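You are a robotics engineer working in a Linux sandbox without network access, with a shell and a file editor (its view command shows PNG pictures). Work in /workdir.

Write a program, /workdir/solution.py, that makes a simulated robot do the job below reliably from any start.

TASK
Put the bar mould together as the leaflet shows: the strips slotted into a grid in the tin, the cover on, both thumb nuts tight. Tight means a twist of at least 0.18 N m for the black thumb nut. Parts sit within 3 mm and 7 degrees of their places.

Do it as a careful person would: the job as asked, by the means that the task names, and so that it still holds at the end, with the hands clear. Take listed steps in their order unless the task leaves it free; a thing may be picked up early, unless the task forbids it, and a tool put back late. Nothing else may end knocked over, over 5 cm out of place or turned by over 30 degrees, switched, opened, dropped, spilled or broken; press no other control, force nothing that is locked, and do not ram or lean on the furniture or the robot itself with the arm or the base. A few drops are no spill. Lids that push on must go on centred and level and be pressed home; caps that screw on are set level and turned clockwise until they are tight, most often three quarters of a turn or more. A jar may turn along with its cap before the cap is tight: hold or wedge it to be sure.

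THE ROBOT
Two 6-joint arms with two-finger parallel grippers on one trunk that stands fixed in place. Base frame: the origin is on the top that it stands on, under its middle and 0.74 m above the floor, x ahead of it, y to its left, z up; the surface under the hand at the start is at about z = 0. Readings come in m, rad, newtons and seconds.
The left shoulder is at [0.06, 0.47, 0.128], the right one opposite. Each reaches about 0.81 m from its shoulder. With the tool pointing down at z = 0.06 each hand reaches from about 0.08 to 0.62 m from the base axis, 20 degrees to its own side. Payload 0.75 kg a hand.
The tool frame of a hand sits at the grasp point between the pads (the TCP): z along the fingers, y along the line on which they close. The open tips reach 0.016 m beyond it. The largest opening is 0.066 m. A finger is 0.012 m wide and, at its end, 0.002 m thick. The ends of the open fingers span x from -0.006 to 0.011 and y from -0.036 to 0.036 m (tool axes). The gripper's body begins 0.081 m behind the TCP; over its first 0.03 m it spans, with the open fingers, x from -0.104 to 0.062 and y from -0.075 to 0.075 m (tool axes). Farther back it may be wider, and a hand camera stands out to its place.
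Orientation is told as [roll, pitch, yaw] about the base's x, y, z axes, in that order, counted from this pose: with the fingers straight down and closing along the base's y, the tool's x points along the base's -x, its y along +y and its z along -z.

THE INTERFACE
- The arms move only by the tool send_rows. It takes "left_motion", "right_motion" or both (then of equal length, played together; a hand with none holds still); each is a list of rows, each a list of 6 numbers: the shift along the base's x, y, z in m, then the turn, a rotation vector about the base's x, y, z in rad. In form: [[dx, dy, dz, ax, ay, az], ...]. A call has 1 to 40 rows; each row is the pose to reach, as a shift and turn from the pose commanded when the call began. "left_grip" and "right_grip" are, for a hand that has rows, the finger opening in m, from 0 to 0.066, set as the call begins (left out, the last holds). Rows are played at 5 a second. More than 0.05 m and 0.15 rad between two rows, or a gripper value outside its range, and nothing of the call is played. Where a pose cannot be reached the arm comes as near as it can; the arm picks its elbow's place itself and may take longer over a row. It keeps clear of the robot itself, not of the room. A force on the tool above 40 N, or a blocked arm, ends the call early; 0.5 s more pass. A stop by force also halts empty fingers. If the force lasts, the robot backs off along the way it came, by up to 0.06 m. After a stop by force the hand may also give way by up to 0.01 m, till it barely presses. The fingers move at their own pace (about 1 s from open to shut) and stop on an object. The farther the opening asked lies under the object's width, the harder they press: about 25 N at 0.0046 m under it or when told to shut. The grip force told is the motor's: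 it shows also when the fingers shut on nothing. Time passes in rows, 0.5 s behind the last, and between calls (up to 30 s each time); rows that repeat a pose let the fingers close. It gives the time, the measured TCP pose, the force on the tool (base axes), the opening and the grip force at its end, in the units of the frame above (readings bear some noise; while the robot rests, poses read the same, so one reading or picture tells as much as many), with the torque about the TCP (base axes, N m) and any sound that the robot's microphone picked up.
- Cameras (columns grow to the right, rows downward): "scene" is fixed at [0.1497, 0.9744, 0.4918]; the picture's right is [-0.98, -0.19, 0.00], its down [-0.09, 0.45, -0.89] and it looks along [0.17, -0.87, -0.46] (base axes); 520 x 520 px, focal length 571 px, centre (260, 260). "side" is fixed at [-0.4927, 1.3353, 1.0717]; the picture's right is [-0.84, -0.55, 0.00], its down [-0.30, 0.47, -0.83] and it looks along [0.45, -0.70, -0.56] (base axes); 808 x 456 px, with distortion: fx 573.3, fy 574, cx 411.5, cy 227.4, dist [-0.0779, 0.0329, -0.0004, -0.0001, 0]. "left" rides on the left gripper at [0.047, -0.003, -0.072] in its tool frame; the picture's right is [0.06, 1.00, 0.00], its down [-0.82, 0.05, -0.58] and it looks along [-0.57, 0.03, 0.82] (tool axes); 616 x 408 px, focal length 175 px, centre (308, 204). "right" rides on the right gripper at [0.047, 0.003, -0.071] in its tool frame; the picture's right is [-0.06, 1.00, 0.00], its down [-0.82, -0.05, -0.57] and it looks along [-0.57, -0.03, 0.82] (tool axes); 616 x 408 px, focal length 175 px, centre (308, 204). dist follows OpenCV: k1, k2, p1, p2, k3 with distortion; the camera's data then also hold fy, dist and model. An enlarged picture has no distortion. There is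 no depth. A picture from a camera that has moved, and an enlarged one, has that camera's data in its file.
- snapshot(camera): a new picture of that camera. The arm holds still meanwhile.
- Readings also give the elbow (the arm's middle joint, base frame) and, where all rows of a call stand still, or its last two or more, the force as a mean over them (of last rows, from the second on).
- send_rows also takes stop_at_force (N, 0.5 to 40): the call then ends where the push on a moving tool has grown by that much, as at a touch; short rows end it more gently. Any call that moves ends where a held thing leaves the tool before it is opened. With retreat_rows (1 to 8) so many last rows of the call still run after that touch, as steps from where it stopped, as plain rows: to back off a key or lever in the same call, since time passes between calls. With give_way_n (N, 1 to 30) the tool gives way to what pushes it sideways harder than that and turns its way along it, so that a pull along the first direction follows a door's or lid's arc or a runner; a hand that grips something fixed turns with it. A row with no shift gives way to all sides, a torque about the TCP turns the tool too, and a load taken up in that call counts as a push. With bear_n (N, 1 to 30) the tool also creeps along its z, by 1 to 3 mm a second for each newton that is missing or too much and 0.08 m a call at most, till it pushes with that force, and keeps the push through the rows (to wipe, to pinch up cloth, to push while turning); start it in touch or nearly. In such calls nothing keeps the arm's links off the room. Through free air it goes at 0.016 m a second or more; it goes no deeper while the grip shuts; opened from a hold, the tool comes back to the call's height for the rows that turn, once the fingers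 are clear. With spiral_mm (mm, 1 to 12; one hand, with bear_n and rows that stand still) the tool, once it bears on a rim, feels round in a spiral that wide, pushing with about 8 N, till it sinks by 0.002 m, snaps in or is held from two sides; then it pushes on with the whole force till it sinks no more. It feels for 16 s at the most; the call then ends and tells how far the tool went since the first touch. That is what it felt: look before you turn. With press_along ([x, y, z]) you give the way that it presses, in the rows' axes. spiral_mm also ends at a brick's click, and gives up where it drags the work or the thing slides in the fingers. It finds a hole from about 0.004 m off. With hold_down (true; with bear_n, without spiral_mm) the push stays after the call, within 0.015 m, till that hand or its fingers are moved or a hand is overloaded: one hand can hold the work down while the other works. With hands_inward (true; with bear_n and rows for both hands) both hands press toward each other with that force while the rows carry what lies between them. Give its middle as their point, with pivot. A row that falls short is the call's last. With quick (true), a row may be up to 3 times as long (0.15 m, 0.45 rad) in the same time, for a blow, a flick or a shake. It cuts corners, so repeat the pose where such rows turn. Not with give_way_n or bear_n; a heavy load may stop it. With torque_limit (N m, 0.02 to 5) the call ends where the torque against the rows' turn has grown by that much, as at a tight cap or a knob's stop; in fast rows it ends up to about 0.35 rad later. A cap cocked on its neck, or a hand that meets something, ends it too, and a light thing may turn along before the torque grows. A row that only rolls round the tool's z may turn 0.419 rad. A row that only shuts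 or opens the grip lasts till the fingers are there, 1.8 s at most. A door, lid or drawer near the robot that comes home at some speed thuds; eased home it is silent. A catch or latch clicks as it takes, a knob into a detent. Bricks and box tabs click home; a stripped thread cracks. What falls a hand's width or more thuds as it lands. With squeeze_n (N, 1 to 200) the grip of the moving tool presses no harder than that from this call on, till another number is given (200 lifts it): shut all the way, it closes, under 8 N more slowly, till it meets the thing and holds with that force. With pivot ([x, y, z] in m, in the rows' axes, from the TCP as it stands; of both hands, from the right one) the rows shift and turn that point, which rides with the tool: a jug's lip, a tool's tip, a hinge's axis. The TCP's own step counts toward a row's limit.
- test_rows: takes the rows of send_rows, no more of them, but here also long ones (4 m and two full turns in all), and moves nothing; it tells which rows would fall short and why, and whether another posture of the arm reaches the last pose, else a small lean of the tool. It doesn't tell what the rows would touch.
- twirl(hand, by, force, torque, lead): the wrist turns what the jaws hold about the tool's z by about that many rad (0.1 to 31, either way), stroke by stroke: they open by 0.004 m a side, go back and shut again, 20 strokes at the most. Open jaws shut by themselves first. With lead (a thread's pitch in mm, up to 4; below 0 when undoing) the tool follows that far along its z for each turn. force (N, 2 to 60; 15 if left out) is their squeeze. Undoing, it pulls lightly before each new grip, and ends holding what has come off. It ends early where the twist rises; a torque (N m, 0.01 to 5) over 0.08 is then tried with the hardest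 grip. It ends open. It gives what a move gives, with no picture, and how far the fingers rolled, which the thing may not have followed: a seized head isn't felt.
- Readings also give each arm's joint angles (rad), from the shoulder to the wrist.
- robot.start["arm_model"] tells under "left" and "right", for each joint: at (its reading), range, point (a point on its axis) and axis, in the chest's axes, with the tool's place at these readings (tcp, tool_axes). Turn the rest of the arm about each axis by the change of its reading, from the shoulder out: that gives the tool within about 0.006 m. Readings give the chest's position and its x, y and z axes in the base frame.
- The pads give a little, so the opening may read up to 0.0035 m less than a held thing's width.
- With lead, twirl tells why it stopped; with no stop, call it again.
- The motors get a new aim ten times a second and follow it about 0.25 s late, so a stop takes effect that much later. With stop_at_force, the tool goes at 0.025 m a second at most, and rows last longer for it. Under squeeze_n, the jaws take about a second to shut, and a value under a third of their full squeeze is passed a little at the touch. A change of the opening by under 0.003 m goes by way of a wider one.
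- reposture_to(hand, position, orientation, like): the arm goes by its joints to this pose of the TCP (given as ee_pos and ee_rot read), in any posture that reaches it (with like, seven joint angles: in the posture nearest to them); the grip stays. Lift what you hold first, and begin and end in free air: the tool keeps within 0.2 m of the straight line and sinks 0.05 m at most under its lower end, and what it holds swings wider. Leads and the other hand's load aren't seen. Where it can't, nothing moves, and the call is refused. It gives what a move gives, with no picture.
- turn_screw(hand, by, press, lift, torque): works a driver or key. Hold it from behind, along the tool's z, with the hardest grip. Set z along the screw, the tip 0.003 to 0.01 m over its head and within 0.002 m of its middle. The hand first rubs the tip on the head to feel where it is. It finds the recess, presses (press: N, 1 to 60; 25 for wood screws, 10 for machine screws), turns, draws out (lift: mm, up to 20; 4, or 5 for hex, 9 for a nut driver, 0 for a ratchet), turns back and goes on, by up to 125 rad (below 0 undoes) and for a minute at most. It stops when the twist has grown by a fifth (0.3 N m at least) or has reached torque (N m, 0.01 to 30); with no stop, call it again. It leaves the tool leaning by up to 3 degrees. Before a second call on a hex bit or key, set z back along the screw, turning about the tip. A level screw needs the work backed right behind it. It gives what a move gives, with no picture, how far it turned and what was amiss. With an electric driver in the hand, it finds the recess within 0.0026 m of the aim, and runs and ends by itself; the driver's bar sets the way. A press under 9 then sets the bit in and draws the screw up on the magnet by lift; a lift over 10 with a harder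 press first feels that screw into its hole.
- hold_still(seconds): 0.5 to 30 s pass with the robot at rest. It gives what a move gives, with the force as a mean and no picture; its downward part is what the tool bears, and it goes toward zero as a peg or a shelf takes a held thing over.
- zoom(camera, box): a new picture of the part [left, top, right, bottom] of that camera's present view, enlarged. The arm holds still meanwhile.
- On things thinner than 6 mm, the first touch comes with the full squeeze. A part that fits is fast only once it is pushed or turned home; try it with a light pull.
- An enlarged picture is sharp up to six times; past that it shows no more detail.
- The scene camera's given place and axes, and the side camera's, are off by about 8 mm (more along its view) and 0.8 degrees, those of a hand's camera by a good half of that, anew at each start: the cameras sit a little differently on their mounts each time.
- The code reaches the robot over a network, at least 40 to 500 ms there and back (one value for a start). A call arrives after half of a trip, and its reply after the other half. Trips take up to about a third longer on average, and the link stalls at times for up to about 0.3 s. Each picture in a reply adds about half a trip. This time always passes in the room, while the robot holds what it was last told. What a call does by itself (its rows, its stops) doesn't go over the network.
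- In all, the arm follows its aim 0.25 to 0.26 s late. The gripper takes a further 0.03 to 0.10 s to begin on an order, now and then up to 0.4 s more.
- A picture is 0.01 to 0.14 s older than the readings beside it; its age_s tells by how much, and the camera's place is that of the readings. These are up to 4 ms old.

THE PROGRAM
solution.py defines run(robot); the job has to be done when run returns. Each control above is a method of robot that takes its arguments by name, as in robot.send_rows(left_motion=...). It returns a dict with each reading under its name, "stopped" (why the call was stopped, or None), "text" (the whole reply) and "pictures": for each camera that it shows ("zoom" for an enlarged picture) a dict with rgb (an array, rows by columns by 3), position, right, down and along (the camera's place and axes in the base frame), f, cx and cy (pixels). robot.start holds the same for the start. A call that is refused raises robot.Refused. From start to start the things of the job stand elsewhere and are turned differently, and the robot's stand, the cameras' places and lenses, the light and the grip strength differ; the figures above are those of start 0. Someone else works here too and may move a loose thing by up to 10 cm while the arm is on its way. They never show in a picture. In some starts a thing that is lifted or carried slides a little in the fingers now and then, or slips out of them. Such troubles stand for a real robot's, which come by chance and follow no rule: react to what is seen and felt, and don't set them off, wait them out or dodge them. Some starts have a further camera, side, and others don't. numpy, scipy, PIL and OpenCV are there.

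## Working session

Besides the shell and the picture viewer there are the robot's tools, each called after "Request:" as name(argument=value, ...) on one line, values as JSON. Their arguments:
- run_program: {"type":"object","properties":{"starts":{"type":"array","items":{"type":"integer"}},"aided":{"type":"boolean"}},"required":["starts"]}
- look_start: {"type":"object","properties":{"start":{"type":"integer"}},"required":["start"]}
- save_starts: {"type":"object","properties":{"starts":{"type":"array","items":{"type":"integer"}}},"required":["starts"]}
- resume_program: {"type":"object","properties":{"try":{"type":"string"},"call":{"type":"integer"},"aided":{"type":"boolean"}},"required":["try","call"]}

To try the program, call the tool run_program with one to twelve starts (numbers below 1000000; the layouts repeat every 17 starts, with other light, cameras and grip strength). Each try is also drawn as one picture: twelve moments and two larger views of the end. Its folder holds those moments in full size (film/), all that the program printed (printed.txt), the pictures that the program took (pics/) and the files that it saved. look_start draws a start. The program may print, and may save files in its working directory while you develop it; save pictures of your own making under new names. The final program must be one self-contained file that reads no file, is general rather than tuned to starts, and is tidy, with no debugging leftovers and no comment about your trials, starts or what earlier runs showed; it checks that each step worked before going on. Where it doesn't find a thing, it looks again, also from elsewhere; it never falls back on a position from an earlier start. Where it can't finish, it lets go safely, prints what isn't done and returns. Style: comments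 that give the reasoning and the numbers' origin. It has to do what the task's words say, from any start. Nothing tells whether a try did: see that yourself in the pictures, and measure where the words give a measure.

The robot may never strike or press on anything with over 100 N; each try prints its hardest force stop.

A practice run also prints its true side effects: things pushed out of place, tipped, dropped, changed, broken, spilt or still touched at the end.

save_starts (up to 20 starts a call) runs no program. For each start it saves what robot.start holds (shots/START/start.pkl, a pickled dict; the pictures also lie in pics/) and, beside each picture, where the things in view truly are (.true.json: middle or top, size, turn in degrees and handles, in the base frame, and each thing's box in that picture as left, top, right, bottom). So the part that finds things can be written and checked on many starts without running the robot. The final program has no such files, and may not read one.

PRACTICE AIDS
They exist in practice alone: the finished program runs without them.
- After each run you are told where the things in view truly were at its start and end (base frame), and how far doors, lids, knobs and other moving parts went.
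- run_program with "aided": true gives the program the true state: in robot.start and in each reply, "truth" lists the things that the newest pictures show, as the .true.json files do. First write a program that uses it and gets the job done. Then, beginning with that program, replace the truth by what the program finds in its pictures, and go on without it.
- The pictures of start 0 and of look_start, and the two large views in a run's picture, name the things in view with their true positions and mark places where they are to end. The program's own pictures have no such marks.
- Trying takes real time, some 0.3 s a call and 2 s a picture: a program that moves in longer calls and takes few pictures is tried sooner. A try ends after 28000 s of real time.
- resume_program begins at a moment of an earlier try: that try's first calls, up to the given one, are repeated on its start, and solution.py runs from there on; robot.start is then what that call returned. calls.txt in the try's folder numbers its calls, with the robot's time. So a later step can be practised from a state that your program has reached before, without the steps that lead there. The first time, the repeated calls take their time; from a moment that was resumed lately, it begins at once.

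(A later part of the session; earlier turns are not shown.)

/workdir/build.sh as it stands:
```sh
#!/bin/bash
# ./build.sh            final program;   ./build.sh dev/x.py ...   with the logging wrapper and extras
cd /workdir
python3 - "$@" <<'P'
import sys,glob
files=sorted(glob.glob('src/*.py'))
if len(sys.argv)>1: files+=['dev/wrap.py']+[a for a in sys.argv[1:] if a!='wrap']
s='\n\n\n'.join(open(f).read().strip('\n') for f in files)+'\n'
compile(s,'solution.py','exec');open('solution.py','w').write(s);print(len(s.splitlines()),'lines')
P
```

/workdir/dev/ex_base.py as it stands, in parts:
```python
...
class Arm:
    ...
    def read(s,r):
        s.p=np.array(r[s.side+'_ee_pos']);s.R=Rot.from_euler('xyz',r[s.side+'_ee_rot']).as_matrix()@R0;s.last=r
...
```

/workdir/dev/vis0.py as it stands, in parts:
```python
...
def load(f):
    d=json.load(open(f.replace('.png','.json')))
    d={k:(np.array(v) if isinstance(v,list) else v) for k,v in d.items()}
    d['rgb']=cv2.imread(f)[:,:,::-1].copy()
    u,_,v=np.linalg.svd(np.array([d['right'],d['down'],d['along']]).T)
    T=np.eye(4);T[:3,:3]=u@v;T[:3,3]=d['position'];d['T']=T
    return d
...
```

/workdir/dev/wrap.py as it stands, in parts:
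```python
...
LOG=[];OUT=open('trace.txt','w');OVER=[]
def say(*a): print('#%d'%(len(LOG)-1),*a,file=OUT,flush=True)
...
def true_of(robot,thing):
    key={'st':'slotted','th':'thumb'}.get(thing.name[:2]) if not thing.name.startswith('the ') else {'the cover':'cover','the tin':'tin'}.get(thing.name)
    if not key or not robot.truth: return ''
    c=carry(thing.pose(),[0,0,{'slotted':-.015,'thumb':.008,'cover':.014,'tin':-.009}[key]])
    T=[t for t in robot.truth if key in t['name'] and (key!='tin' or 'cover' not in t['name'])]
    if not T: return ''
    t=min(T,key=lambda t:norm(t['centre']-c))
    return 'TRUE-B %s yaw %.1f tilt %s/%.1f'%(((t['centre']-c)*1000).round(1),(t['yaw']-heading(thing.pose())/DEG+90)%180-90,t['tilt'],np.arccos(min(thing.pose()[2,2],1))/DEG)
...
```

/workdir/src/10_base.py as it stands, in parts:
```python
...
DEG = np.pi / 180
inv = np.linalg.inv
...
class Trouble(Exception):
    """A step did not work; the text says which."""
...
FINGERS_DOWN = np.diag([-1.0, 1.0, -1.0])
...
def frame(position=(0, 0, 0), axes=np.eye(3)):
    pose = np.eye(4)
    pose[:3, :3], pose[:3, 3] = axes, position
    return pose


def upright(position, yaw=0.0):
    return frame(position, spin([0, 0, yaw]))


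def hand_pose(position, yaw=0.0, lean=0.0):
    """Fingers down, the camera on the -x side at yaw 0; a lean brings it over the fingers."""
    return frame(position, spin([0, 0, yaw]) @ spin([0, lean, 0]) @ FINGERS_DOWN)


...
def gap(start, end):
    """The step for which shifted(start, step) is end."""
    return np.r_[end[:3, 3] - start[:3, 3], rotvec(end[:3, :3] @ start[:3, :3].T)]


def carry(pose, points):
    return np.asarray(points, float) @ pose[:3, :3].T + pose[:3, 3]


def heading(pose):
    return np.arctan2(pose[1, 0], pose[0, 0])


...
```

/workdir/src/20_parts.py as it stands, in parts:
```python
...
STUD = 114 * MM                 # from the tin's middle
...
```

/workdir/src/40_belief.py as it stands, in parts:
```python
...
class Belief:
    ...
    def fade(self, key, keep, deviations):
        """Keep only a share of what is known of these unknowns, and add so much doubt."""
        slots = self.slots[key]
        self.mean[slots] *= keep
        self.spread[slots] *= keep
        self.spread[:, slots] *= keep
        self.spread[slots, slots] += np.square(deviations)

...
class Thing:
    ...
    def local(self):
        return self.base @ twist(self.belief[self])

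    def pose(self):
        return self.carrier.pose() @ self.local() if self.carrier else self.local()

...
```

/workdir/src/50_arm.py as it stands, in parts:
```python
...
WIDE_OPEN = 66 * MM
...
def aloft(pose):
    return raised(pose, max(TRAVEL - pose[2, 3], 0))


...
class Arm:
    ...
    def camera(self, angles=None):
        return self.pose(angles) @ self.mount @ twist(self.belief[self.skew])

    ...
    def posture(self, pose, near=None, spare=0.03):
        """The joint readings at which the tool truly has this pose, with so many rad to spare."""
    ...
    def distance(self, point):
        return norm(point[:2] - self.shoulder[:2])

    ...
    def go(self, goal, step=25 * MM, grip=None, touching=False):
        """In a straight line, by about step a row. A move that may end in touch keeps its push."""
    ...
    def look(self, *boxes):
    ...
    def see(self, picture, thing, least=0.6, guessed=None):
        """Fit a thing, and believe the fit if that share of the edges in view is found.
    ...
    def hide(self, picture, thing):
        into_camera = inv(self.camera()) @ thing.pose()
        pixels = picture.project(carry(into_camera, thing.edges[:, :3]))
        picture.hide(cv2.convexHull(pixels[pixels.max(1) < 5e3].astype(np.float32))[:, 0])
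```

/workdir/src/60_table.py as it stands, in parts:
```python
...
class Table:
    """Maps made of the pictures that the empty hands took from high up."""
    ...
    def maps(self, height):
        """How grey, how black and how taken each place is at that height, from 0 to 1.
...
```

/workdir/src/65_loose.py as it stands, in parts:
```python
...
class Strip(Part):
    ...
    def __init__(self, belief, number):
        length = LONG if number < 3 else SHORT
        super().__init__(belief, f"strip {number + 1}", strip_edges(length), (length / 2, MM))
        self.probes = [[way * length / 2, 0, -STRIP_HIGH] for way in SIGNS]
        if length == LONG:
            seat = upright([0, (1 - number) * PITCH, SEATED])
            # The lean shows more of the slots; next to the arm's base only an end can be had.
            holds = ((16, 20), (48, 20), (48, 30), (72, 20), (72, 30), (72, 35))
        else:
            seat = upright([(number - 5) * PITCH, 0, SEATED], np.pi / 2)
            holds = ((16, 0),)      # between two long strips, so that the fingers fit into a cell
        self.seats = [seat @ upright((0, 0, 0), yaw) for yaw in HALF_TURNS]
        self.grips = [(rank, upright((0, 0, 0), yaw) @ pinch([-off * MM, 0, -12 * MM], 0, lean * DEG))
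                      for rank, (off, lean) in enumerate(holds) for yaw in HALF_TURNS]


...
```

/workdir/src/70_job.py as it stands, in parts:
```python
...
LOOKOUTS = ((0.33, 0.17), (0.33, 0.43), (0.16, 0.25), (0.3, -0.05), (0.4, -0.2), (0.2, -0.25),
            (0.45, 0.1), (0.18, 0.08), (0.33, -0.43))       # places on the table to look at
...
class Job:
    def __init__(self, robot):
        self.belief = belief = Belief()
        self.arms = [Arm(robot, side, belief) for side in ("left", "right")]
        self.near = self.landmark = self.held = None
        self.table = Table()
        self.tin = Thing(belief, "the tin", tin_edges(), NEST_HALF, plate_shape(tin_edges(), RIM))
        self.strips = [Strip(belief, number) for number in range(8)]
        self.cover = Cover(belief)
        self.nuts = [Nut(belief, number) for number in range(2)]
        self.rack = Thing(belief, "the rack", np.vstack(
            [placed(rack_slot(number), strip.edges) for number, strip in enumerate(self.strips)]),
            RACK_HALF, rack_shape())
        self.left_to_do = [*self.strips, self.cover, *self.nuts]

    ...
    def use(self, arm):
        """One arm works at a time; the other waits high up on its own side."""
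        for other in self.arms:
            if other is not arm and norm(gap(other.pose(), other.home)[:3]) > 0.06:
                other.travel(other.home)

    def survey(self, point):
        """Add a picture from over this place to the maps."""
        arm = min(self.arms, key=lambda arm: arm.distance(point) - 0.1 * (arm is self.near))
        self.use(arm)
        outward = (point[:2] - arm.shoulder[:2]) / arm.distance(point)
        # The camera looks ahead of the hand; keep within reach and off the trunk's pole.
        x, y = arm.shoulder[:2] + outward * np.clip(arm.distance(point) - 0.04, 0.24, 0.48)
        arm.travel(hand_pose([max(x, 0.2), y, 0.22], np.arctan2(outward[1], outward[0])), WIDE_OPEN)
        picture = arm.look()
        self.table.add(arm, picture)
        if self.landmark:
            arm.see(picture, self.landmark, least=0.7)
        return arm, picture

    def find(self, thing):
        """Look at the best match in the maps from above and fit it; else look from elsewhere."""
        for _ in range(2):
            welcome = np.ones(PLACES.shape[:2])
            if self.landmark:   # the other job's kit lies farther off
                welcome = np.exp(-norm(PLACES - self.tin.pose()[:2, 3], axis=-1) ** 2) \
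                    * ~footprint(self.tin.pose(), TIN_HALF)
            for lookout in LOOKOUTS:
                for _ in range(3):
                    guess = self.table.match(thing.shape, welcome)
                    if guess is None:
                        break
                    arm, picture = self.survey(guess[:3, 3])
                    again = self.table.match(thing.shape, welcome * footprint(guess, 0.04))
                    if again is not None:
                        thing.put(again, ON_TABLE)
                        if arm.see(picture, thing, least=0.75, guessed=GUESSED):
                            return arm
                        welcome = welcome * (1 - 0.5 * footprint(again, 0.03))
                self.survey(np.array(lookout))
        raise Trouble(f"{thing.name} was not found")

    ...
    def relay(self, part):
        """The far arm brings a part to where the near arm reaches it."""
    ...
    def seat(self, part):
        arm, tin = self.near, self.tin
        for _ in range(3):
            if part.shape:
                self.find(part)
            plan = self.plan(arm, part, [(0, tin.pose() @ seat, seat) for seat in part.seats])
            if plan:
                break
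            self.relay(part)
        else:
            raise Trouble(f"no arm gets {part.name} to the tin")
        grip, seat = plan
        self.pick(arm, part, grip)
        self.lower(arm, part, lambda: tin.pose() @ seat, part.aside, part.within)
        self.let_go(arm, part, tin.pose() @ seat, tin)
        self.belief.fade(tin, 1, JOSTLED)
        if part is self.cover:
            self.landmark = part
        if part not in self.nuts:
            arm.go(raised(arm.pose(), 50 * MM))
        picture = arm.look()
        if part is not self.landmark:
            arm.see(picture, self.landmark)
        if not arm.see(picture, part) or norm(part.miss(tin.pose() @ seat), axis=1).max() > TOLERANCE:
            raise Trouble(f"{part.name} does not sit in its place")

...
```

Request:
run_program(starts=[129], aided=true)

```text
start 129: the program ran to its end; ended at 71 s after 171 calls; force stops 0; side effects: none; picture: runs/021_start129/film.png
truly, at the start (base frame, m): long slotted strip middle [0.191, 0.5, 0.019], turned -90.0 degrees; long slotted strip middle [0.227, 0.5, 0.019], turned -90.0 degrees; long slotted strip middle [0.263, 0.5, 0.019], turned -90.0 degrees; short slotted strip middle [0.299, 0.5, 0.019], turned -90.0 degrees; short slotted strip middle [0.335, 0.5, 0.019], turned -90.0 degrees; short slotted strip middle [0.371, 0.5, 0.019], turned -90.0 degrees; short slotted strip middle [0.407, 0.5, 0.019], turned -90.0 degrees; short slotted strip middle [0.443, 0.5, 0.019], turned -90.0 degrees; bar mould cover middle [0.279, -0.049, 0.016], turned -164.0 degrees; black thumb nut middle [0.191, 0.214, 0.008], turned -52.0 degrees; black thumb nut middle [0.435, 0.169, 0.008], turned -164.0 degrees; silver stripper bar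 middle [0.402, -0.495, 0.016], turned -90.0 degrees; blue punch plate middle [0.462, -0.495, 0.017], turned -90.0 degrees; leaflet middle [0.596, -0.495, 0.133], turned -90.0 degrees; thin guide pillar middle [0.387, -0.27, 0.054], turned -90.0 degrees; dark punch middle [0.317, -0.27, 0.032], turned -90.0 degrees
truly, at the end (base frame, m): long slotted strip middle [0.191, 0.5, 0.019], turned -90.0 degrees; long slotted strip middle [0.227, 0.5, 0.019], turned -90.0 degrees; long slotted strip middle [0.263, 0.5, 0.019], turned -90.0 degrees; short slotted strip middle [0.299, 0.5, 0.019], turned -90.0 degrees; short slotted strip middle [0.335, 0.5, 0.019], turned -90.0 degrees; short slotted strip middle [0.371, 0.5, 0.019], turned -90.0 degrees; short slotted strip middle [0.407, 0.5, 0.019], turned -90.0 degrees; short slotted strip middle [0.443, 0.5, 0.019], turned -90.0 degrees; bar mould cover middle [0.279, -0.049, 0.016], turned -164.0 degrees; black thumb nut middle [0.191, 0.214, 0.008], turned -52.0 degrees; black thumb nut middle [0.435, 0.169, 0.008], turned -164.0 degrees; silver stripper bar middle [0.402, -0.495, 0.016], turned -90.0 degrees; blue punch plate middle [0.462, -0.495, 0.017], turned -90.0 degrees; bar mould tin middle [0.317, 0.235, 0.032], turned -90.0 degrees; leaflet middle [0.596, -0.495, 0.133], turned -90.0 degrees; thin guide pillar middle [0.387, -0.27, 0.054], turned -90.0 degrees
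calls 12 real 82
```

```bash
cd /workdir; cat runs/021_start129/trace.txt | cut -c1-150; grep "go l" runs/020_start129/trace.txt | head -3; python3 - <<'P'
import sys; sys.path.insert(0,'dev')
from lib import *
import glob
def rest(path):
    class U(pickle.Unpickler):
        def persistent_load(s,i): return None if i=='robot' else globals()[i]
    return U(open(path,'rb')).load()[0]
for f in sorted(glob.glob('runs/020_*/ck_strip_1.pkl')+glob.glob('runs/019_*/ck_survey.pkl')):
    j=rest(f);A=j.near;A.shoulder=A.chain.points[0]
    P=hand_pose([.191,.5,.04],-np.pi/2,.35)
    try: print(f,((A.chain.pose(A.posture(P))[:3,3]-P[:3,3])*1000).round(),(gap(P,A.chain.pose(A.posture(P)))[3:]/DEG).round(1))
    except Exception as e: print(f,e)
P
```

```text
#1 go l [280. 500. 150.] off [ 1.15 -0.96 -1.24 -6.7   4.29 -1.56] F [0.5, -0.3, 4.4] w 0.0661
#1 y 0.5 yaw 90 roll 0 off 16 [225, 225, 225, 225, 220]
#1 y 0.5 yaw 90 roll 0 off 48 [220, 225, 225, 235, 235]
#1 y 0.5 yaw 90 roll 0 off 72 [220, 225, 225, 240, 240]
#1 y 0.5 yaw 90 roll 0 off 85 [220, 225, 225, 240, 240]
#1 y 0.5 yaw 90 roll 8 off 16 [215, 215, 215, 215, 215]
#1 y 0.5 yaw 90 roll 8 off 48 [210, 215, 215, 220, 225]
#1 y 0.5 yaw 90 roll 8 off 72 [210, 215, 215, 220, 235]
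#1 y 0.5 yaw 90 roll 8 off 85 [210, 215, 215, 220, 235]
#2 go l [280.56 499.53 149.4 ] off [-0.12  0.39 -1.59  8.97  3.37 -1.45] F [6.2, 0.1, -1.1] w 0.0661
#3 go l [280. 500. 150.] off [-0.35  0.45  0.64  1.98 -6.08 11.88] F [-1.1, -0.3, -4.2] w 0.0661
#3 go l [280. 500. 150.] off [-0.35  0.45  0.64  1.98 -6.08 11.88] F [-1.1, -0.3, -4.2] w 0.0661
#3 y 0.5 yaw -90 roll 0 off 16 [220, 225, 220, 225, 240]
#3 y 0.5 yaw -90 roll 0 off 48 [205, 220, 225, 225, 240]
#3 y 0.5 yaw -90 roll 0 off 72 [135, 200, 220, 225, 240]
#3 y 0.5 yaw -90 roll 0 off 85 [0, 180, 215, 220, 240]
#3 y 0.5 yaw -90 roll 8 off 16 [210, 215, 215, 215, 230]
#3 y 0.5 yaw -90 roll 8 off 48 [195, 205, 215, 220, 230]
#3 y 0.5 yaw -90 roll 8 off 72 [125, 190, 210, 215, 235]
#3 y 0.5 yaw -90 roll 8 off 85 [0, 165, 200, 215, 235]
#4 go l [280.88 473.92 150.3 ] off [  0.46  -0.68   2.59  -2.18 -11.89  -8.23] F [2.7, -0.1, 2.0] w 0.0661
#5 go l [280. 450. 150.] off [-0.27  0.55 -0.82 -1.49  0.34  0.8 ] F [2.9, -0.2, 4.4] w 0.0661
#5 go l [280. 450. 150.] off [-0.27  0.55 -0.82 -1.49  0.34  0.8 ] F [2.9, -0.2, 4.4] w 0.0661
#5 y 0.45 yaw 90 roll 0 off 16 [220, 220, 225, 240, 240]
#5 y 0.45 yaw 90 roll 0 off 72 [185, 210, 220, 235, 240]
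#5 y 0.45 yaw 90 roll 8 off 16 [210, 215, 215, 220, 230]
#5 y 0.45 yaw 90 roll 8 off 72 [175, 200, 215, 215, 230]
#6 go l [279.87 450.27 149.6 ] off [-0.53 -0.78 -1.06  0.88  1.48 -0.67] F [-2.2, -0.4, 0.1] w 0.0661
#7 go l [280. 450. 150.] off [-0.92  0.92 -1.2   4.71  2.52 -6.51] F [0.9, -0.1, 1.1] w 0.0661
#7 go l [280. 450. 150.] off [-0.92  0.92 -1.2   4.71  2.52 -6.51] F [0.9, -0.1, 1.1] w 0.0661
#7 y 0.45 yaw -90 roll 0 off 16 [225, 220, 220, 220, 220]
#7 y 0.45 yaw -90 roll 0 off 72 [220, 220, 220, 225, 240]
#7 y 0.45 yaw -90 roll 8 off 16 [215, 210, 210, 210, 210]
#7 y 0.45 yaw -90 roll 8 off 72 [210, 215, 215, 215, 230]
#8 go l [279.57 424.12 149.43] off [-0.59 -1.22  0.01  1.27  0.15 -4.63] F [-4.9, 1.4, -3.5] w 0.0661
#9 go l [280. 400. 150.] off [ 0.83 -0.55 -0.57 -1.55  2.63  1.44] F [-5.6, 2.3, -3.9] w 0.0661
#9 go l [280. 400. 150.] off [ 0.83 -0.55 -0.57 -1.55  2.63  1.44] F [-5.6, 2.3, -3.9] w 0.0661
#9 y 0.4 yaw 90 roll 0 off 16 [190, 210, 220, 225, 240]
#9 y 0.4 yaw 90 roll 0 off 72 [0, 0, 180, 200, 235]
#9 y 0.4 yaw 90 roll 8 off 16 [180, 200, 210, 215, 230]
#9 y 0.4 yaw 90 roll 8 off 72 [0, 0, 160, 190, 225]
#10 go l [280.4  399.73 149.72] off [ 0.39 -0.77  2.44  0.36 -9.24 -8.23] F [5.2, -2.8, 2.0] w 0.0661
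#11 go l [280. 400. 150.] off [-0.   -0.25 -1.88  1.64 -0.06  0.87] F [2.5, -0.3, 3.1] w 0.0661
#11 go l [280. 400. 150.] off [-0.   -0.25 -1.88  1.64 -0.06  0.87] F [2.5, -0.3, 3.1] w 0.0661
#11 y 0.4 yaw -90 roll 0 off 16 [225, 220, 215, 205, 195]
#11 y 0.4 yaw -90 roll 0 off 72 [225, 225, 220, 225, 225]
#11 y 0.4 yaw -90 roll 8 off 16 [215, 210, 205, 200, 195]
#11 y 0.4 yaw -90 roll 8 off 72 [215, 215, 215, 215, 215]
#2 go l [303.25 199.74 220.  ] off [-1.53 -1.1  -1.06  1.42  1.21  0.49] F [-4.7, 5.7, -3.9] w 0.0661
#4 go l [290.95 251.5  220.  ] off [ 0.69 -2.02  0.45 -2.47 -2.67 -7.21] F [6.3, -6.8, 4.0] w 0.0661
#6 go l [307.77 233.89 130.99] off [ 1.08  1.25  0.07  2.65  2.35 -1.15] F [1.2, -0.6, 3.0] w 0.0661
runs/019_start102/ck_survey.pkl [-6. -0.  1.] [-0.8  2.   1.6]
runs/019_start103/ck_survey.pkl [5. 1. 4.] [ 0.8 -0.1 -1.1]
runs/019_start104/ck_survey.pkl [-1. -1.  1.] [-0.4 -0.3  2.3]
runs/019_start105/ck_survey.pkl [-8. -6. -2.] [-2.8  1.6  1.7]
runs/019_start106/ck_survey.pkl [-0. -6. -2.] [-2.3 -0.6 -1. ]
runs/019_start107/ck_survey.pkl [-2.  4.  3.] [ 1.   2.  -1.9]
runs/019_start108/ck_survey.pkl [ 0. -9. -3.] [-3.2 -1.8  1.6]
runs/019_start109/ck_survey.pkl [12. 10. 10.] [ 5.  -2.1 -0.6]
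runs/019_start110/ck_survey.pkl [-2.  2.  1.] [ 0.4  1.7 -2.6]
runs/020_start119/ck_strip_1.pkl [-9. -3. -1.] [-1.   2.5  1. ]
runs/020_start122/ck_strip_1.pkl [-7. -8. -4.] [-2.6  2.8  1.6]
runs/020_start126/ck_strip_1.pkl [ 8. 11.  7.] [ 4.8 -2.3  0.1]
runs/020_start129/ck_strip_1.pkl [ 6. -3. -1.] [-0.8 -1.3 -0.1]
```

```bash
cd /workdir; python3 - <<'P'
s=open('src/65_loose.py').read()
s=s.replace("holds = ((16, 20), (48, 20), (48, 30), (72, 20), (72, 30), (72, 35))","holds = ((16, 20), (48, 0), (72, 0), (72, -20), (68, -32))")
open('src/65_loose.py','w').write(s)
s=open('src/70_job.py').read()
s=s.replace('''    def survey(self, point):
        """Add a picture from over this place to the maps."""
        arm = min(self.arms, key=lambda arm: arm.distance(point) - 0.1 * (arm is self.near))
        self.use(arm)
''','''    def survey(self, point, arm=None):
        """Add a picture from over this place to the maps."""
        if arm is None:
            arm = min(self.arms, key=lambda arm: arm.distance(point) - 0.1 * (arm is self.near))
            if self.landmark and not arm.calibrated:    # the tin ties the two arms together
                self.survey(self.tin.pose()[:3, 3], arm)
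        self.use(arm)
''')
s=s.replace("            for lookout in LOOKOUTS:\n","            for _ in LOOKOUTS:\n").replace("                self.survey(np.array(lookout))\n        raise","                self.lookouts += 1\n                self.survey(np.array(LOOKOUTS[self.lookouts % len(LOOKOUTS)]))\n        raise")
s=s.replace("        self.table = Table()\n","        self.table, self.lookouts = Table(), -1\n")
s=s.replace('''        picture = arm.look()
        self.belief.fade(part, 1, part.creep)
        arm.see(picture, part, least=0.4)
        if not isinstance(part, Strip):
            arm.hide(picture, part)
''','''        if isinstance(part, Strip):
            picture = arm.look([81, 0, 535, 301])
            note(arm, picture, part, 'held')
        else:
            picture = arm.look()
            self.belief.fade(part, 1, part.creep)
            arm.see(picture, part, least=0.4)
            arm.hide(picture, part)
''')
s=s.replace('''        if not arm.see(picture, part) or norm''','''        if isinstance(part, Strip):
            note(arm, picture, part, 'seated')
            arm.see(picture, part)
            along = heading(arm.pose() @ frame(axes=FINGERS_DOWN))
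            arm.go(hand_pose(carry(upright(part.pose()[:3, 3], along), [0.0, -np.sign(part.local()[:2, 3].sum() + 1e-3) * 0 + 0.045, 0.085]), along), grip=WIDE_OPEN)
            picture = arm.look()
            arm.see(picture, self.landmark)
            note(arm, picture, part, 'aside')
            arm.see(picture, part)
            return
        if part is self.cover:
            closeups(self, arm)
        if not arm.see(picture, part) or norm''')
s=s.replace("            self.relay(part)\n        else:","            if not part.shape:\n                raise Trouble('no grip')\n            self.relay(part)\n        else:")
open('src/70_job.py','w').write(s)
s=open('dev/wrap.py').read()
s+='''
NOTES=[]
def note(arm,picture,part,what):
    NOTES.append(dict(call=len(LOG)-1,what=what,name=part.name,rel=inv(arm.camera())@part.pose(),camera=arm.camera(),hand=arm.pose(),tin=inv(arm.camera())@part.carrier.pose(),opening=arm.opening,hidden=cv2.imencode('.png',picture.hidden)[1],f=picture.f,centre=picture.centre,truth=arm.robot.truth))
    say('note',what,part.name,true_of(arm.robot,part));pickle.dump(NOTES,open('notes.pkl','wb'))
def closeups(job,A):
    A.see(A.look(),job.cover)
    for sg in(1,-1):
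        P=carry(job.tin.pose(),[sg*STUD,0,.008]);A.go(hand_pose(P+[.02,0,.07],0,0),grip=.05);A.see(A.look(),job.cover)
        c=carry(inv(A.camera()),P);u=c[:2]/c[2]*175.4+[308,204];w=103
        box=np.round(np.r_[u-[w/2,w/3.02],u+[w/2,w/3.02]]);p=A.look([int(b) for b in box]);note(A,p,job.cover,'stud');A.go(aloft(A.pose()))
'''
open('dev/wrap.py','w').write(s)
P
./build.sh wrap
```

```text
1465 lines
```

Request:
run_program(starts=[136,137,139,141,143,146,147,150], aided=true)

```text
start 136: the program ran to its end; ended at 212 s after 137 calls; force stops 0; side effects: none; picture: runs/022_start136/film.png
truly, at the start (base frame, m): long slotted strip middle [0.241, 0.45, 0.019], turned -90.0 degrees; long slotted strip middle [0.277, 0.45, 0.019], turned -90.0 degrees; long slotted strip middle [0.313, 0.45, 0.019], turned -90.0 degrees; short slotted strip middle [0.349, 0.45, 0.019], turned -90.0 degrees; short slotted strip middle [0.385, 0.45, 0.019], turned -90.0 degrees; short slotted strip middle [0.421, 0.45, 0.019], turned -90.0 degrees; short slotted strip middle [0.457, 0.45, 0.019], turned -90.0 degrees; short slotted strip middle [0.493, 0.45, 0.019], turned -90.0 degrees; bar mould cover middle [0.232, -0.113, 0.016], turned 164.0 degrees; black thumb nut middle [0.21, 0.03, 0.008], turned 109.0 degrees; black thumb nut middle [0.487, 0.105, 0.008], turned 39.0 degrees; silver stripper bar middle [0.452, -0.545, 0.016], turned -90.0 degrees; thin guide pillar middle [0.437, -0.32, 0.054], turned -90.0 degrees; dark punch middle [0.367, -0.32, 0.032], turned -90.0 degrees; blue punch plate middle [0.512, -0.545, 0.017], turned -90.0 degrees; round die middle [0.247, -0.47, 0.014], turned -90.0 degrees
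truly, at the end (base frame, m): long slotted strip middle [0.336, 0.184, 0.025], turned -90.0 degrees; long slotted strip middle [0.367, 0.185, 0.025], turned -90.0 degrees; long slotted strip middle [0.4, 0.184, 0.025], turned -90.0 degrees; short slotted strip middle [0.349, 0.45, 0.019], turned -90.0 degrees; short slotted strip middle [0.385, 0.45, 0.019], turned -90.0 degrees; short slotted strip middle [0.421, 0.45, 0.019], turned -90.0 degrees; short slotted strip middle [0.457, 0.45, 0.019], turned -90.0 degrees; short slotted strip middle [0.493, 0.45, 0.019], turned -90.0 degrees; bar mould cover middle [0.232, -0.113, 0.016], turned 164.0 degrees; black thumb nut middle [0.21, 0.03, 0.008], turned 109.0 degrees; black thumb nut middle [0.487, 0.105, 0.008], turned 39.0 degrees; round die middle [0.247, -0.415, 0.014], turned -90.0 degrees; dark punch middle [0.367, -0.32, 0.032], turned -90.0 degrees; round die middle [0.247, -0.47, 0.014], turned -90.0 degrees; brass stop pin middle [0.302, -0.32, 0.019], turned -90.0 degrees; thin guide pillar middle [0.437, -0.32, 0.054], turned -90.0 degrees
strip 1 is in place
strip 2 is in place
strip 3 is in place
stopped in row 5 (left hand): the held thing left the tool; the commanded pose is now the measured one
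Stopped: stopped in row 5 (left hand): the held thing left the tool; the commanded pose is now the measured one. Not done: strip 4, strip 5, strip 6, strip 7, strip 8, the cover, thumb nut 1, thumb nut 2
calls 138 real 165

start 137: the program ran to its end; ended at 630 s after 373 calls; force stops 0; side effects: none; picture: runs/022_start137/film.png
truly, at the start (base frame, m): long slotted strip middle [0.241, 0.45, 0.019], turned -90.0 degrees; long slotted strip middle [0.277, 0.45, 0.019], turned -90.0 degrees; long slotted strip middle [0.313, 0.45, 0.019], turned -90.0 degrees; short slotted strip middle [0.349, 0.45, 0.019], turned -90.0 degrees; short slotted strip middle [0.385, 0.45, 0.019], turned -90.0 degrees; short slotted strip middle [0.421, 0.45, 0.019], turned -90.0 degrees; short slotted strip middle [0.457, 0.45, 0.019], turned -90.0 degrees; short slotted strip middle [0.493, 0.45, 0.019], turned -90.0 degrees; bar mould cover middle [0.37, -0.118, 0.016], turned 173.0 degrees; black thumb nut middle [0.161, 0.216, 0.008], turned -145.0 degrees; black thumb nut middle [0.496, 0.137, 0.008], turned 48.0 degrees; silver stripper bar middle [0.452, -0.545, 0.016], turned -90.0 degrees; thin guide pillar middle [0.437, -0.32, 0.054], turned -90.0 degrees; dark punch middle [0.367, -0.32, 0.032], turned -90.0 degrees; blue punch plate middle [0.512, -0.545, 0.017], turned -90.0 degrees; round die middle [0.247, -0.47, 0.014], turned -90.0 degrees
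truly, at the end (base frame, m): long slotted strip middle [0.335, 0.185, 0.025], turned -90.0 degrees; long slotted strip middle [0.367, 0.185, 0.025], turned -90.0 degrees; long slotted strip middle [0.399, 0.185, 0.025], turned -90.0 degrees; short slotted strip middle [0.367, 0.122, 0.025], turned 0.0 degrees; short slotted strip middle [0.367, 0.153, 0.025], turned 0.0 degrees; short slotted strip middle [0.367, 0.185, 0.025], turned 0.0 degrees; short slotted strip middle [0.367, 0.217, 0.025], turned 0.0 degrees; short slotted strip middle [0.367, 0.249, 0.025], turned 0.0 degrees; bar mould cover middle [0.368, 0.184, 0.058], turned -90.0 degrees; black thumb nut middle [0.161, 0.216, 0.008], turned -145.0 degrees; black thumb nut middle [0.496, 0.137, 0.008], turned 48.0 degrees; dark punch middle [0.367, -0.32, 0.032], turned -90.0 degrees; round die middle [0.247, -0.415, 0.014], turned -90.0 degrees; round die middle [0.247, -0.47, 0.014], turned -90.0 degrees; brass stop pin middle [0.302, -0.32, 0.019], turned -90.0 degrees; thin guide pillar middle [0.437, -0.32, 0.054], turned -90.0 degrees
strip 1 is in place
strip 2 is in place
strip 3 is in place
strip 4 is in place
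strip 5 is in place
strip 6 is in place
strip 7 is in place
strip 8 is in place
the cover is not where it was
the cover does not sit in its place
Stopped: the cover does not sit in its place. Not done: the cover, thumb nut 1, thumb nut 2
calls 374 real 444

start 139: the program ran to its end; ended at 538 s after 381 calls; force stops 0; side effects: none; picture: runs/022_start139/film.png
truly, at the start (base frame, m): long slotted strip middle [0.241, 0.4, 0.019], turned -90.0 degrees; long slotted strip middle [0.277, 0.4, 0.019], turned -90.0 degrees; long slotted strip middle [0.313, 0.4, 0.019], turned -90.0 degrees; short slotted strip middle [0.349, 0.4, 0.019], turned -90.0 degrees; short slotted strip middle [0.385, 0.4, 0.019], turned -90.0 degrees; short slotted strip middle [0.421, 0.4, 0.019], turned -90.0 degrees; short slotted strip middle [0.457, 0.4, 0.019], turned -90.0 degrees; short slotted strip middle [0.493, 0.4, 0.019], turned -90.0 degrees; bar mould cover middle [0.243, -0.135, 0.016], turned -14.0 degrees; black thumb nut middle [0.194, 0.134, 0.008], turned 177.0 degrees; black thumb nut middle [0.457, -0.128, 0.008], turned 77.0 degrees; bar mould tin middle [0.367, 0.135, 0.032], turned -90.0 degrees; dark punch middle [0.367, -0.31, 0.032], turned -90.0 degrees; brass stop pin middle [0.302, -0.31, 0.019], turned -90.0 degrees; leaflet middle [0.633, 0.093, 0.133], turned -90.0 degrees; thick guide pillar middle [0.437, -0.31, 0.054], turned -90.0 degrees
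truly, at the end (base frame, m): long slotted strip middle [0.335, 0.135, 0.025], turned -90.0 degrees; long slotted strip middle [0.367, 0.136, 0.025], turned -90.0 degrees; long slotted strip middle [0.399, 0.136, 0.025], turned -90.0 degrees; short slotted strip middle [0.368, 0.072, 0.025], turned 0.0 degrees; short slotted strip middle [0.367, 0.103, 0.025], turned 0.0 degrees; short slotted strip middle [0.368, 0.136, 0.025], turned 1.0 degrees; short slotted strip middle [0.367, 0.168, 0.025], turned 0.0 degrees; short slotted strip middle [0.368, 0.199, 0.025], turned 1.0 degrees; bar mould cover middle [0.368, 0.135, 0.058], turned 90.0 degrees; black thumb nut middle [0.194, 0.134, 0.008], turned 177.0 degrees; black thumb nut middle [0.457, -0.128, 0.008], turned 77.0 degrees; dark punch middle [0.367, -0.37, 0.032], turned -90.0 degrees; brass stop pin middle [0.302, -0.37, 0.019], turned -90.0 degrees; round die middle [0.247, -0.465, 0.014], turned -90.0 degrees; dark punch middle [0.367, -0.31, 0.032], turned -90.0 degrees; thin guide pillar middle [0.437, -0.37, 0.054], turned -90.0 degrees
strip 1 is in place
strip 2 is in place
strip 3 is in place
strip 4 is in place
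strip 5 is in place
strip 6 is in place
strip 7 is in place
strip 8 is in place
the cover does not sit in its place
Stopped: the cover does not sit in its place. Not done: the cover, thumb nut 1, thumb nut 2
calls 382 real 421

start 141: the program ran to its end; ended at 562 s after 393 calls; force stops 0; side effects: none; picture: runs/022_start141/film.png
truly, at the start (base frame, m): long slotted strip middle [0.241, 0.4, 0.019], turned -90.0 degrees; long slotted strip middle [0.277, 0.4, 0.019], turned -90.0 degrees; long slotted strip middle [0.313, 0.4, 0.019], turned -90.0 degrees; short slotted strip middle [0.349, 0.4, 0.019], turned -90.0 degrees; short slotted strip middle [0.385, 0.4, 0.019], turned -90.0 degrees; short slotted strip middle [0.421, 0.4, 0.019], turned -90.0 degrees; short slotted strip middle [0.457, 0.4, 0.019], turned -90.0 degrees; short slotted strip middle [0.493, 0.4, 0.019], turned -90.0 degrees; bar mould cover middle [0.201, -0.153, 0.016], turned 157.0 degrees; black thumb nut middle [0.14, 0.346, 0.008], turned -3.0 degrees; black thumb nut middle [0.228, 0.026, 0.008], turned -42.0 degrees; thin guide pillar middle [0.437, -0.37, 0.054], turned -90.0 degrees; dark punch middle [0.367, -0.37, 0.032], turned -90.0 degrees; thick guide pillar middle [0.437, -0.31, 0.054], turned -90.0 degrees; brass stop pin middle [0.302, -0.37, 0.019], turned -90.0 degrees; dark punch middle [0.367, -0.31, 0.032], turned -90.0 degrees
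truly, at the end (base frame, m): long slotted strip middle [0.336, 0.134, 0.025], turned -90.0 degrees; long slotted strip middle [0.368, 0.134, 0.025], turned -90.0 degrees; long slotted strip middle [0.399, 0.134, 0.025], turned -90.0 degrees; short slotted strip middle [0.367, 0.07, 0.025], turned 0.0 degrees; short slotted strip middle [0.368, 0.101, 0.025], turned 0.0 degrees; short slotted strip middle [0.367, 0.134, 0.025], turned 0.0 degrees; short slotted strip middle [0.367, 0.166, 0.025], turned 0.0 degrees; short slotted strip middle [0.368, 0.198, 0.025], turned 0.0 degrees; bar mould cover middle [0.368, 0.133, 0.058], turned 90.0 degrees; black thumb nut middle [0.14, 0.346, 0.008], turned -3.0 degrees; black thumb nut middle [0.228, 0.026, 0.008], turned -42.0 degrees; dark punch middle [0.367, -0.37, 0.032], turned -90.0 degrees; brass stop pin middle [0.302, -0.37, 0.019], turned -90.0 degrees; dark punch middle [0.367, -0.31, 0.032], turned -90.0 degrees; thin guide pillar middle [0.437, -0.37, 0.054], turned -90.0 degrees; round die middle [0.247, -0.465, 0.014], turned -90.0 degrees
strip 1 is in place
strip 2 is in place
strip 3 is in place
strip 4 is in place
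strip 5 is in place
strip 6 is in place
strip 7 is in place
strip 8 is in place
the cover does not sit in its place
Stopped: the cover does not sit in its place. Not done: the cover, thumb nut 1, thumb nut 2
calls 394 real 425

start 143: the program ran to its end; ended at 682 s after 392 calls; force stops 0; side effects: none; picture: runs/022_start143/film.png
truly, at the start (base frame, m): long slotted strip middle [0.241, 0.4, 0.019], turned -90.0 degrees; long slotted strip middle [0.277, 0.4, 0.019], turned -90.0 degrees; long slotted strip middle [0.313, 0.4, 0.019], turned -90.0 degrees; short slotted strip middle [0.349, 0.4, 0.019], turned -90.0 degrees; short slotted strip middle [0.385, 0.4, 0.019], turned -90.0 degrees; short slotted strip middle [0.421, 0.4, 0.019], turned -90.0 degrees; short slotted strip middle [0.457, 0.4, 0.019], turned -90.0 degrees; short slotted strip middle [0.493, 0.4, 0.019], turned -90.0 degrees; bar mould cover middle [0.442, -0.158, 0.016], turned 12.0 degrees; black thumb nut middle [0.036, 0.265, 0.008], turned 164.0 degrees; black thumb nut middle [0.233, 0.185, 0.008], turned 3.0 degrees; thin guide pillar middle [0.437, -0.37, 0.054], turned -90.0 degrees; dark punch middle [0.367, -0.37, 0.032], turned -90.0 degrees; thick guide pillar middle [0.437, -0.31, 0.054], turned -90.0 degrees; brass stop pin middle [0.302, -0.37, 0.019], turned -90.0 degrees; dark punch middle [0.367, -0.31, 0.032], turned -90.0 degrees
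truly, at the end (base frame, m): long slotted strip middle [0.336, 0.134, 0.025], turned -90.0 degrees; long slotted strip middle [0.368, 0.134, 0.025], turned -90.0 degrees; long slotted strip middle [0.4, 0.134, 0.025], turned -90.0 degrees; short slotted strip middle [0.368, 0.07, 0.025], turned 0.0 degrees; short slotted strip middle [0.368, 0.102, 0.025], turned 0.0 degrees; short slotted strip middle [0.368, 0.134, 0.025], turned 0.0 degrees; short slotted strip middle [0.368, 0.166, 0.025], turned 0.0 degrees; short slotted strip middle [0.368, 0.198, 0.025], turned 0.0 degrees; bar mould cover middle [0.368, 0.135, 0.058], turned 90.0 degrees; black thumb nut middle [0.036, 0.265, 0.008], turned 164.0 degrees; black thumb nut middle [0.233, 0.185, 0.008], turned 3.0 degrees; dark punch middle [0.367, -0.37, 0.032], turned -90.0 degrees; brass stop pin middle [0.302, -0.37, 0.019], turned -90.0 degrees; round die middle [0.247, -0.465, 0.014], turned -90.0 degrees; dark punch middle [0.367, -0.31, 0.032], turned -90.0 degrees; thin guide pillar middle [0.437, -0.37, 0.054], turned -90.0 degrees
strip 1 is in place
strip 2 is in place
strip 3 is in place
strip 4 is in place
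strip 5 is in place
strip 6 is in place
strip 7 is in place
strip 8 is in place
the cover does not sit in its place
Stopped: the cover does not sit in its place. Not done: the cover, thumb nut 1, thumb nut 2
calls 393 real 485

start 146: the program ran to its end; ended at 476 s after 305 calls; force stops 0; side effects: bm cover is still touched; picture: runs/022_start146/film.png
truly, at the start (base frame, m): long slotted strip middle [0.191, 0.5, 0.019], turned -90.0 degrees; long slotted strip middle [0.227, 0.5, 0.019], turned -90.0 degrees; long slotted strip middle [0.263, 0.5, 0.019], turned -90.0 degrees; short slotted strip middle [0.299, 0.5, 0.019], turned -90.0 degrees; short slotted strip middle [0.335, 0.5, 0.019], turned -90.0 degrees; short slotted strip middle [0.371, 0.5, 0.019], turned -90.0 degrees; short slotted strip middle [0.407, 0.5, 0.019], turned -90.0 degrees; short slotted strip middle [0.443, 0.5, 0.019], turned -90.0 degrees; bar mould cover middle [0.279, -0.049, 0.016], turned -164.0 degrees; black thumb nut middle [0.191, 0.214, 0.008], turned -52.0 degrees; black thumb nut middle [0.435, 0.169, 0.008], turned -164.0 degrees; silver stripper bar middle [0.402, -0.495, 0.016], turned -90.0 degrees; blue punch plate middle [0.462, -0.495, 0.017], turned -90.0 degrees; leaflet middle [0.596, -0.495, 0.133], turned -90.0 degrees; thin guide pillar middle [0.387, -0.27, 0.054], turned -90.0 degrees; dark punch middle [0.317, -0.27, 0.032], turned -90.0 degrees
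truly, at the end (base frame, m): long slotted strip middle [0.286, 0.234, 0.025], turned -90.0 degrees; long slotted strip middle [0.318, 0.234, 0.025], turned -90.0 degrees; long slotted strip middle [0.35, 0.234, 0.025], turned 90.0 degrees; short slotted strip middle [0.319, 0.17, 0.025], turned -180.0 degrees; short slotted strip middle [0.319, 0.202, 0.025], turned 180.0 degrees; short slotted strip middle [0.319, 0.234, 0.025], turned -180.0 degrees; short slotted strip middle [0.318, 0.267, 0.025], turned -180.0 degrees; short slotted strip middle [0.319, 0.298, 0.025], turned -180.0 degrees; bar mould cover middle [0.306, 0.422, 0.238], turned -180.0 degrees; black thumb nut middle [0.191, 0.214, 0.008], turned -52.0 degrees; black thumb nut middle [0.435, 0.169, 0.008], turned -164.0 degrees; round die middle [0.197, -0.42, 0.014], turned -90.0 degrees; dark punch middle [0.317, -0.27, 0.032], turned -90.0 degrees; round die middle [0.197, -0.365, 0.014], turned -90.0 degrees; thin guide pillar middle [0.387, -0.27, 0.054], turned -90.0 degrees; silver stripper bar middle [0.402, -0.495, 0.016], turned -90.0 degrees
strip 1 is in place
strip 2 is in place
strip 3 is in place
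strip 4 is in place
strip 5 is in place
strip 6 is in place
strip 7 is in place
strip 8 is in place
the cover does not go in
Stopped: the cover does not go in. Not done: the cover, thumb nut 1, thumb nut 2
calls 306 real 365

start 147: the program ran to its end; ended at 626 s after 396 calls; force stops 0; side effects: none; picture: runs/022_start147/film.png
truly, at the start (base frame, m): long slotted strip middle [0.241, 0.5, 0.019], turned -90.0 degrees; long slotted strip middle [0.277, 0.5, 0.019], turned -90.0 degrees; long slotted strip middle [0.313, 0.5, 0.019], turned -90.0 degrees; short slotted strip middle [0.349, 0.5, 0.019], turned -90.0 degrees; short slotted strip middle [0.385, 0.5, 0.019], turned -90.0 degrees; short slotted strip middle [0.421, 0.5, 0.019], turned -90.0 degrees; short slotted strip middle [0.457, 0.5, 0.019], turned -90.0 degrees; short slotted strip middle [0.493, 0.5, 0.019], turned -90.0 degrees; bar mould cover middle [0.363, -0.041, 0.016], turned 16.0 degrees; black thumb nut middle [0.204, 0.416, 0.008], turned 160.0 degrees; black thumb nut middle [0.168, 0.329, 0.008], turned -59.0 degrees; silver stripper bar middle [0.452, -0.495, 0.016], turned -90.0 degrees; blue punch plate middle [0.512, -0.495, 0.017], turned -90.0 degrees; round die middle [0.247, -0.42, 0.014], turned -90.0 degrees; thin guide pillar middle [0.437, -0.27, 0.054], turned -90.0 degrees; dark punch middle [0.367, -0.27, 0.032], turned -90.0 degrees
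truly, at the end (base frame, m): long slotted strip middle [0.336, 0.234, 0.025], turned 90.0 degrees; long slotted strip middle [0.368, 0.235, 0.025], turned 90.0 degrees; long slotted strip middle [0.4, 0.235, 0.025], turned -90.0 degrees; short slotted strip middle [0.368, 0.17, 0.025], turned -180.0 degrees; short slotted strip middle [0.368, 0.203, 0.025], turned 0.0 degrees; short slotted strip middle [0.368, 0.234, 0.025], turned 0.0 degrees; short slotted strip middle [0.369, 0.266, 0.025], turned 0.0 degrees; short slotted strip middle [0.368, 0.299, 0.025], turned 0.0 degrees; bar mould cover middle [0.369, 0.235, 0.058], turned -90.0 degrees; black thumb nut middle [0.204, 0.416, 0.008], turned 160.0 degrees; black thumb nut middle [0.168, 0.329, 0.008], turned -59.0 degrees; round die middle [0.247, -0.42, 0.014], turned -90.0 degrees; round die middle [0.247, -0.365, 0.014], turned -90.0 degrees; dark punch middle [0.367, -0.27, 0.032], turned -90.0 degrees; brass stop pin middle [0.302, -0.27, 0.019], turned -90.0 degrees; thin guide pillar middle [0.437, -0.27, 0.054], turned -90.0 degrees
strip 1 is in place
strip 2 is in place
strip 3 is in place
strip 4 is in place
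strip 5 is in place
strip 6 is in place
strip 7 is in place
strip 8 is in place
the cover was not found
the cover does not sit in its place
Stopped: the cover does not sit in its place. Not done: the cover, thumb nut 1, thumb nut 2
calls 397 real 468

start 150: the program ran to its end; ended at 498 s after 333 calls; force stops 0; side effects: none; picture: runs/022_start150/film.png
truly, at the start (base frame, m): long slotted strip middle [0.191, 0.4, 0.019], turned -90.0 degrees; long slotted strip middle [0.227, 0.4, 0.019], turned -90.0 degrees; long slotted strip middle [0.263, 0.4, 0.019], turned -90.0 degrees; short slotted strip middle [0.299, 0.4, 0.019], turned -90.0 degrees; short slotted strip middle [0.335, 0.4, 0.019], turned -90.0 degrees; short slotted strip middle [0.371, 0.4, 0.019], turned -90.0 degrees; short slotted strip middle [0.407, 0.4, 0.019], turned -90.0 degrees; short slotted strip middle [0.443, 0.4, 0.019], turned -90.0 degrees; bar mould cover middle [0.232, -0.081, 0.016], turned -179.0 degrees; black thumb nut middle [0.282, -0.195, 0.008], turned -56.0 degrees; black thumb nut middle [0.103, 0.153, 0.008], turned 23.0 degrees; thin guide pillar middle [0.387, -0.37, 0.054], turned -90.0 degrees; dark punch middle [0.317, -0.37, 0.032], turned -90.0 degrees; thick guide pillar middle [0.387, -0.31, 0.054], turned -90.0 degrees; silver stripper bar middle [0.402, -0.595, 0.016], turned -90.0 degrees; blue punch plate middle [0.462, -0.595, 0.017], turned -90.0 degrees
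truly, at the end (base frame, m): long slotted strip middle [0.286, 0.135, 0.025], turned 90.0 degrees; long slotted strip middle [0.318, 0.135, 0.025], turned -90.0 degrees; long slotted strip middle [0.35, 0.135, 0.025], turned -90.0 degrees; short slotted strip middle [0.318, 0.071, 0.025], turned 0.0 degrees; short slotted strip middle [0.318, 0.103, 0.025], turned 0.0 degrees; short slotted strip middle [0.319, 0.135, 0.025], turned 0.0 degrees; short slotted strip middle [0.319, 0.167, 0.025], turned 0.0 degrees; short slotted strip middle [0.319, 0.2, 0.025], turned 0.0 degrees; bar mould cover middle [0.318, 0.135, 0.058], turned 90.0 degrees; black thumb nut middle [0.282, -0.195, 0.008], turned -56.0 degrees; black thumb nut middle [0.103, 0.153, 0.008], turned 23.0 degrees; dark punch middle [0.317, -0.37, 0.032], turned -90.0 degrees; thin guide pillar middle [0.387, -0.37, 0.054], turned -90.0 degrees; dark punch middle [0.317, -0.31, 0.032], turned -90.0 degrees; brass stop pin middle [0.252, -0.37, 0.019], turned -90.0 degrees; thick guide pillar middle [0.387, -0.31, 0.054], turned -90.0 degrees
strip 1 is in place
strip 2 is in place
strip 3 is in place
strip 4 is in place
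strip 5 is in place
strip 6 is in place
strip 7 is in place
strip 8 is in place
the cover does not sit in its place
Stopped: the cover does not sit in its place. Not done: the cover, thumb nut 1, thumb nut 2
calls 334 real 371
```

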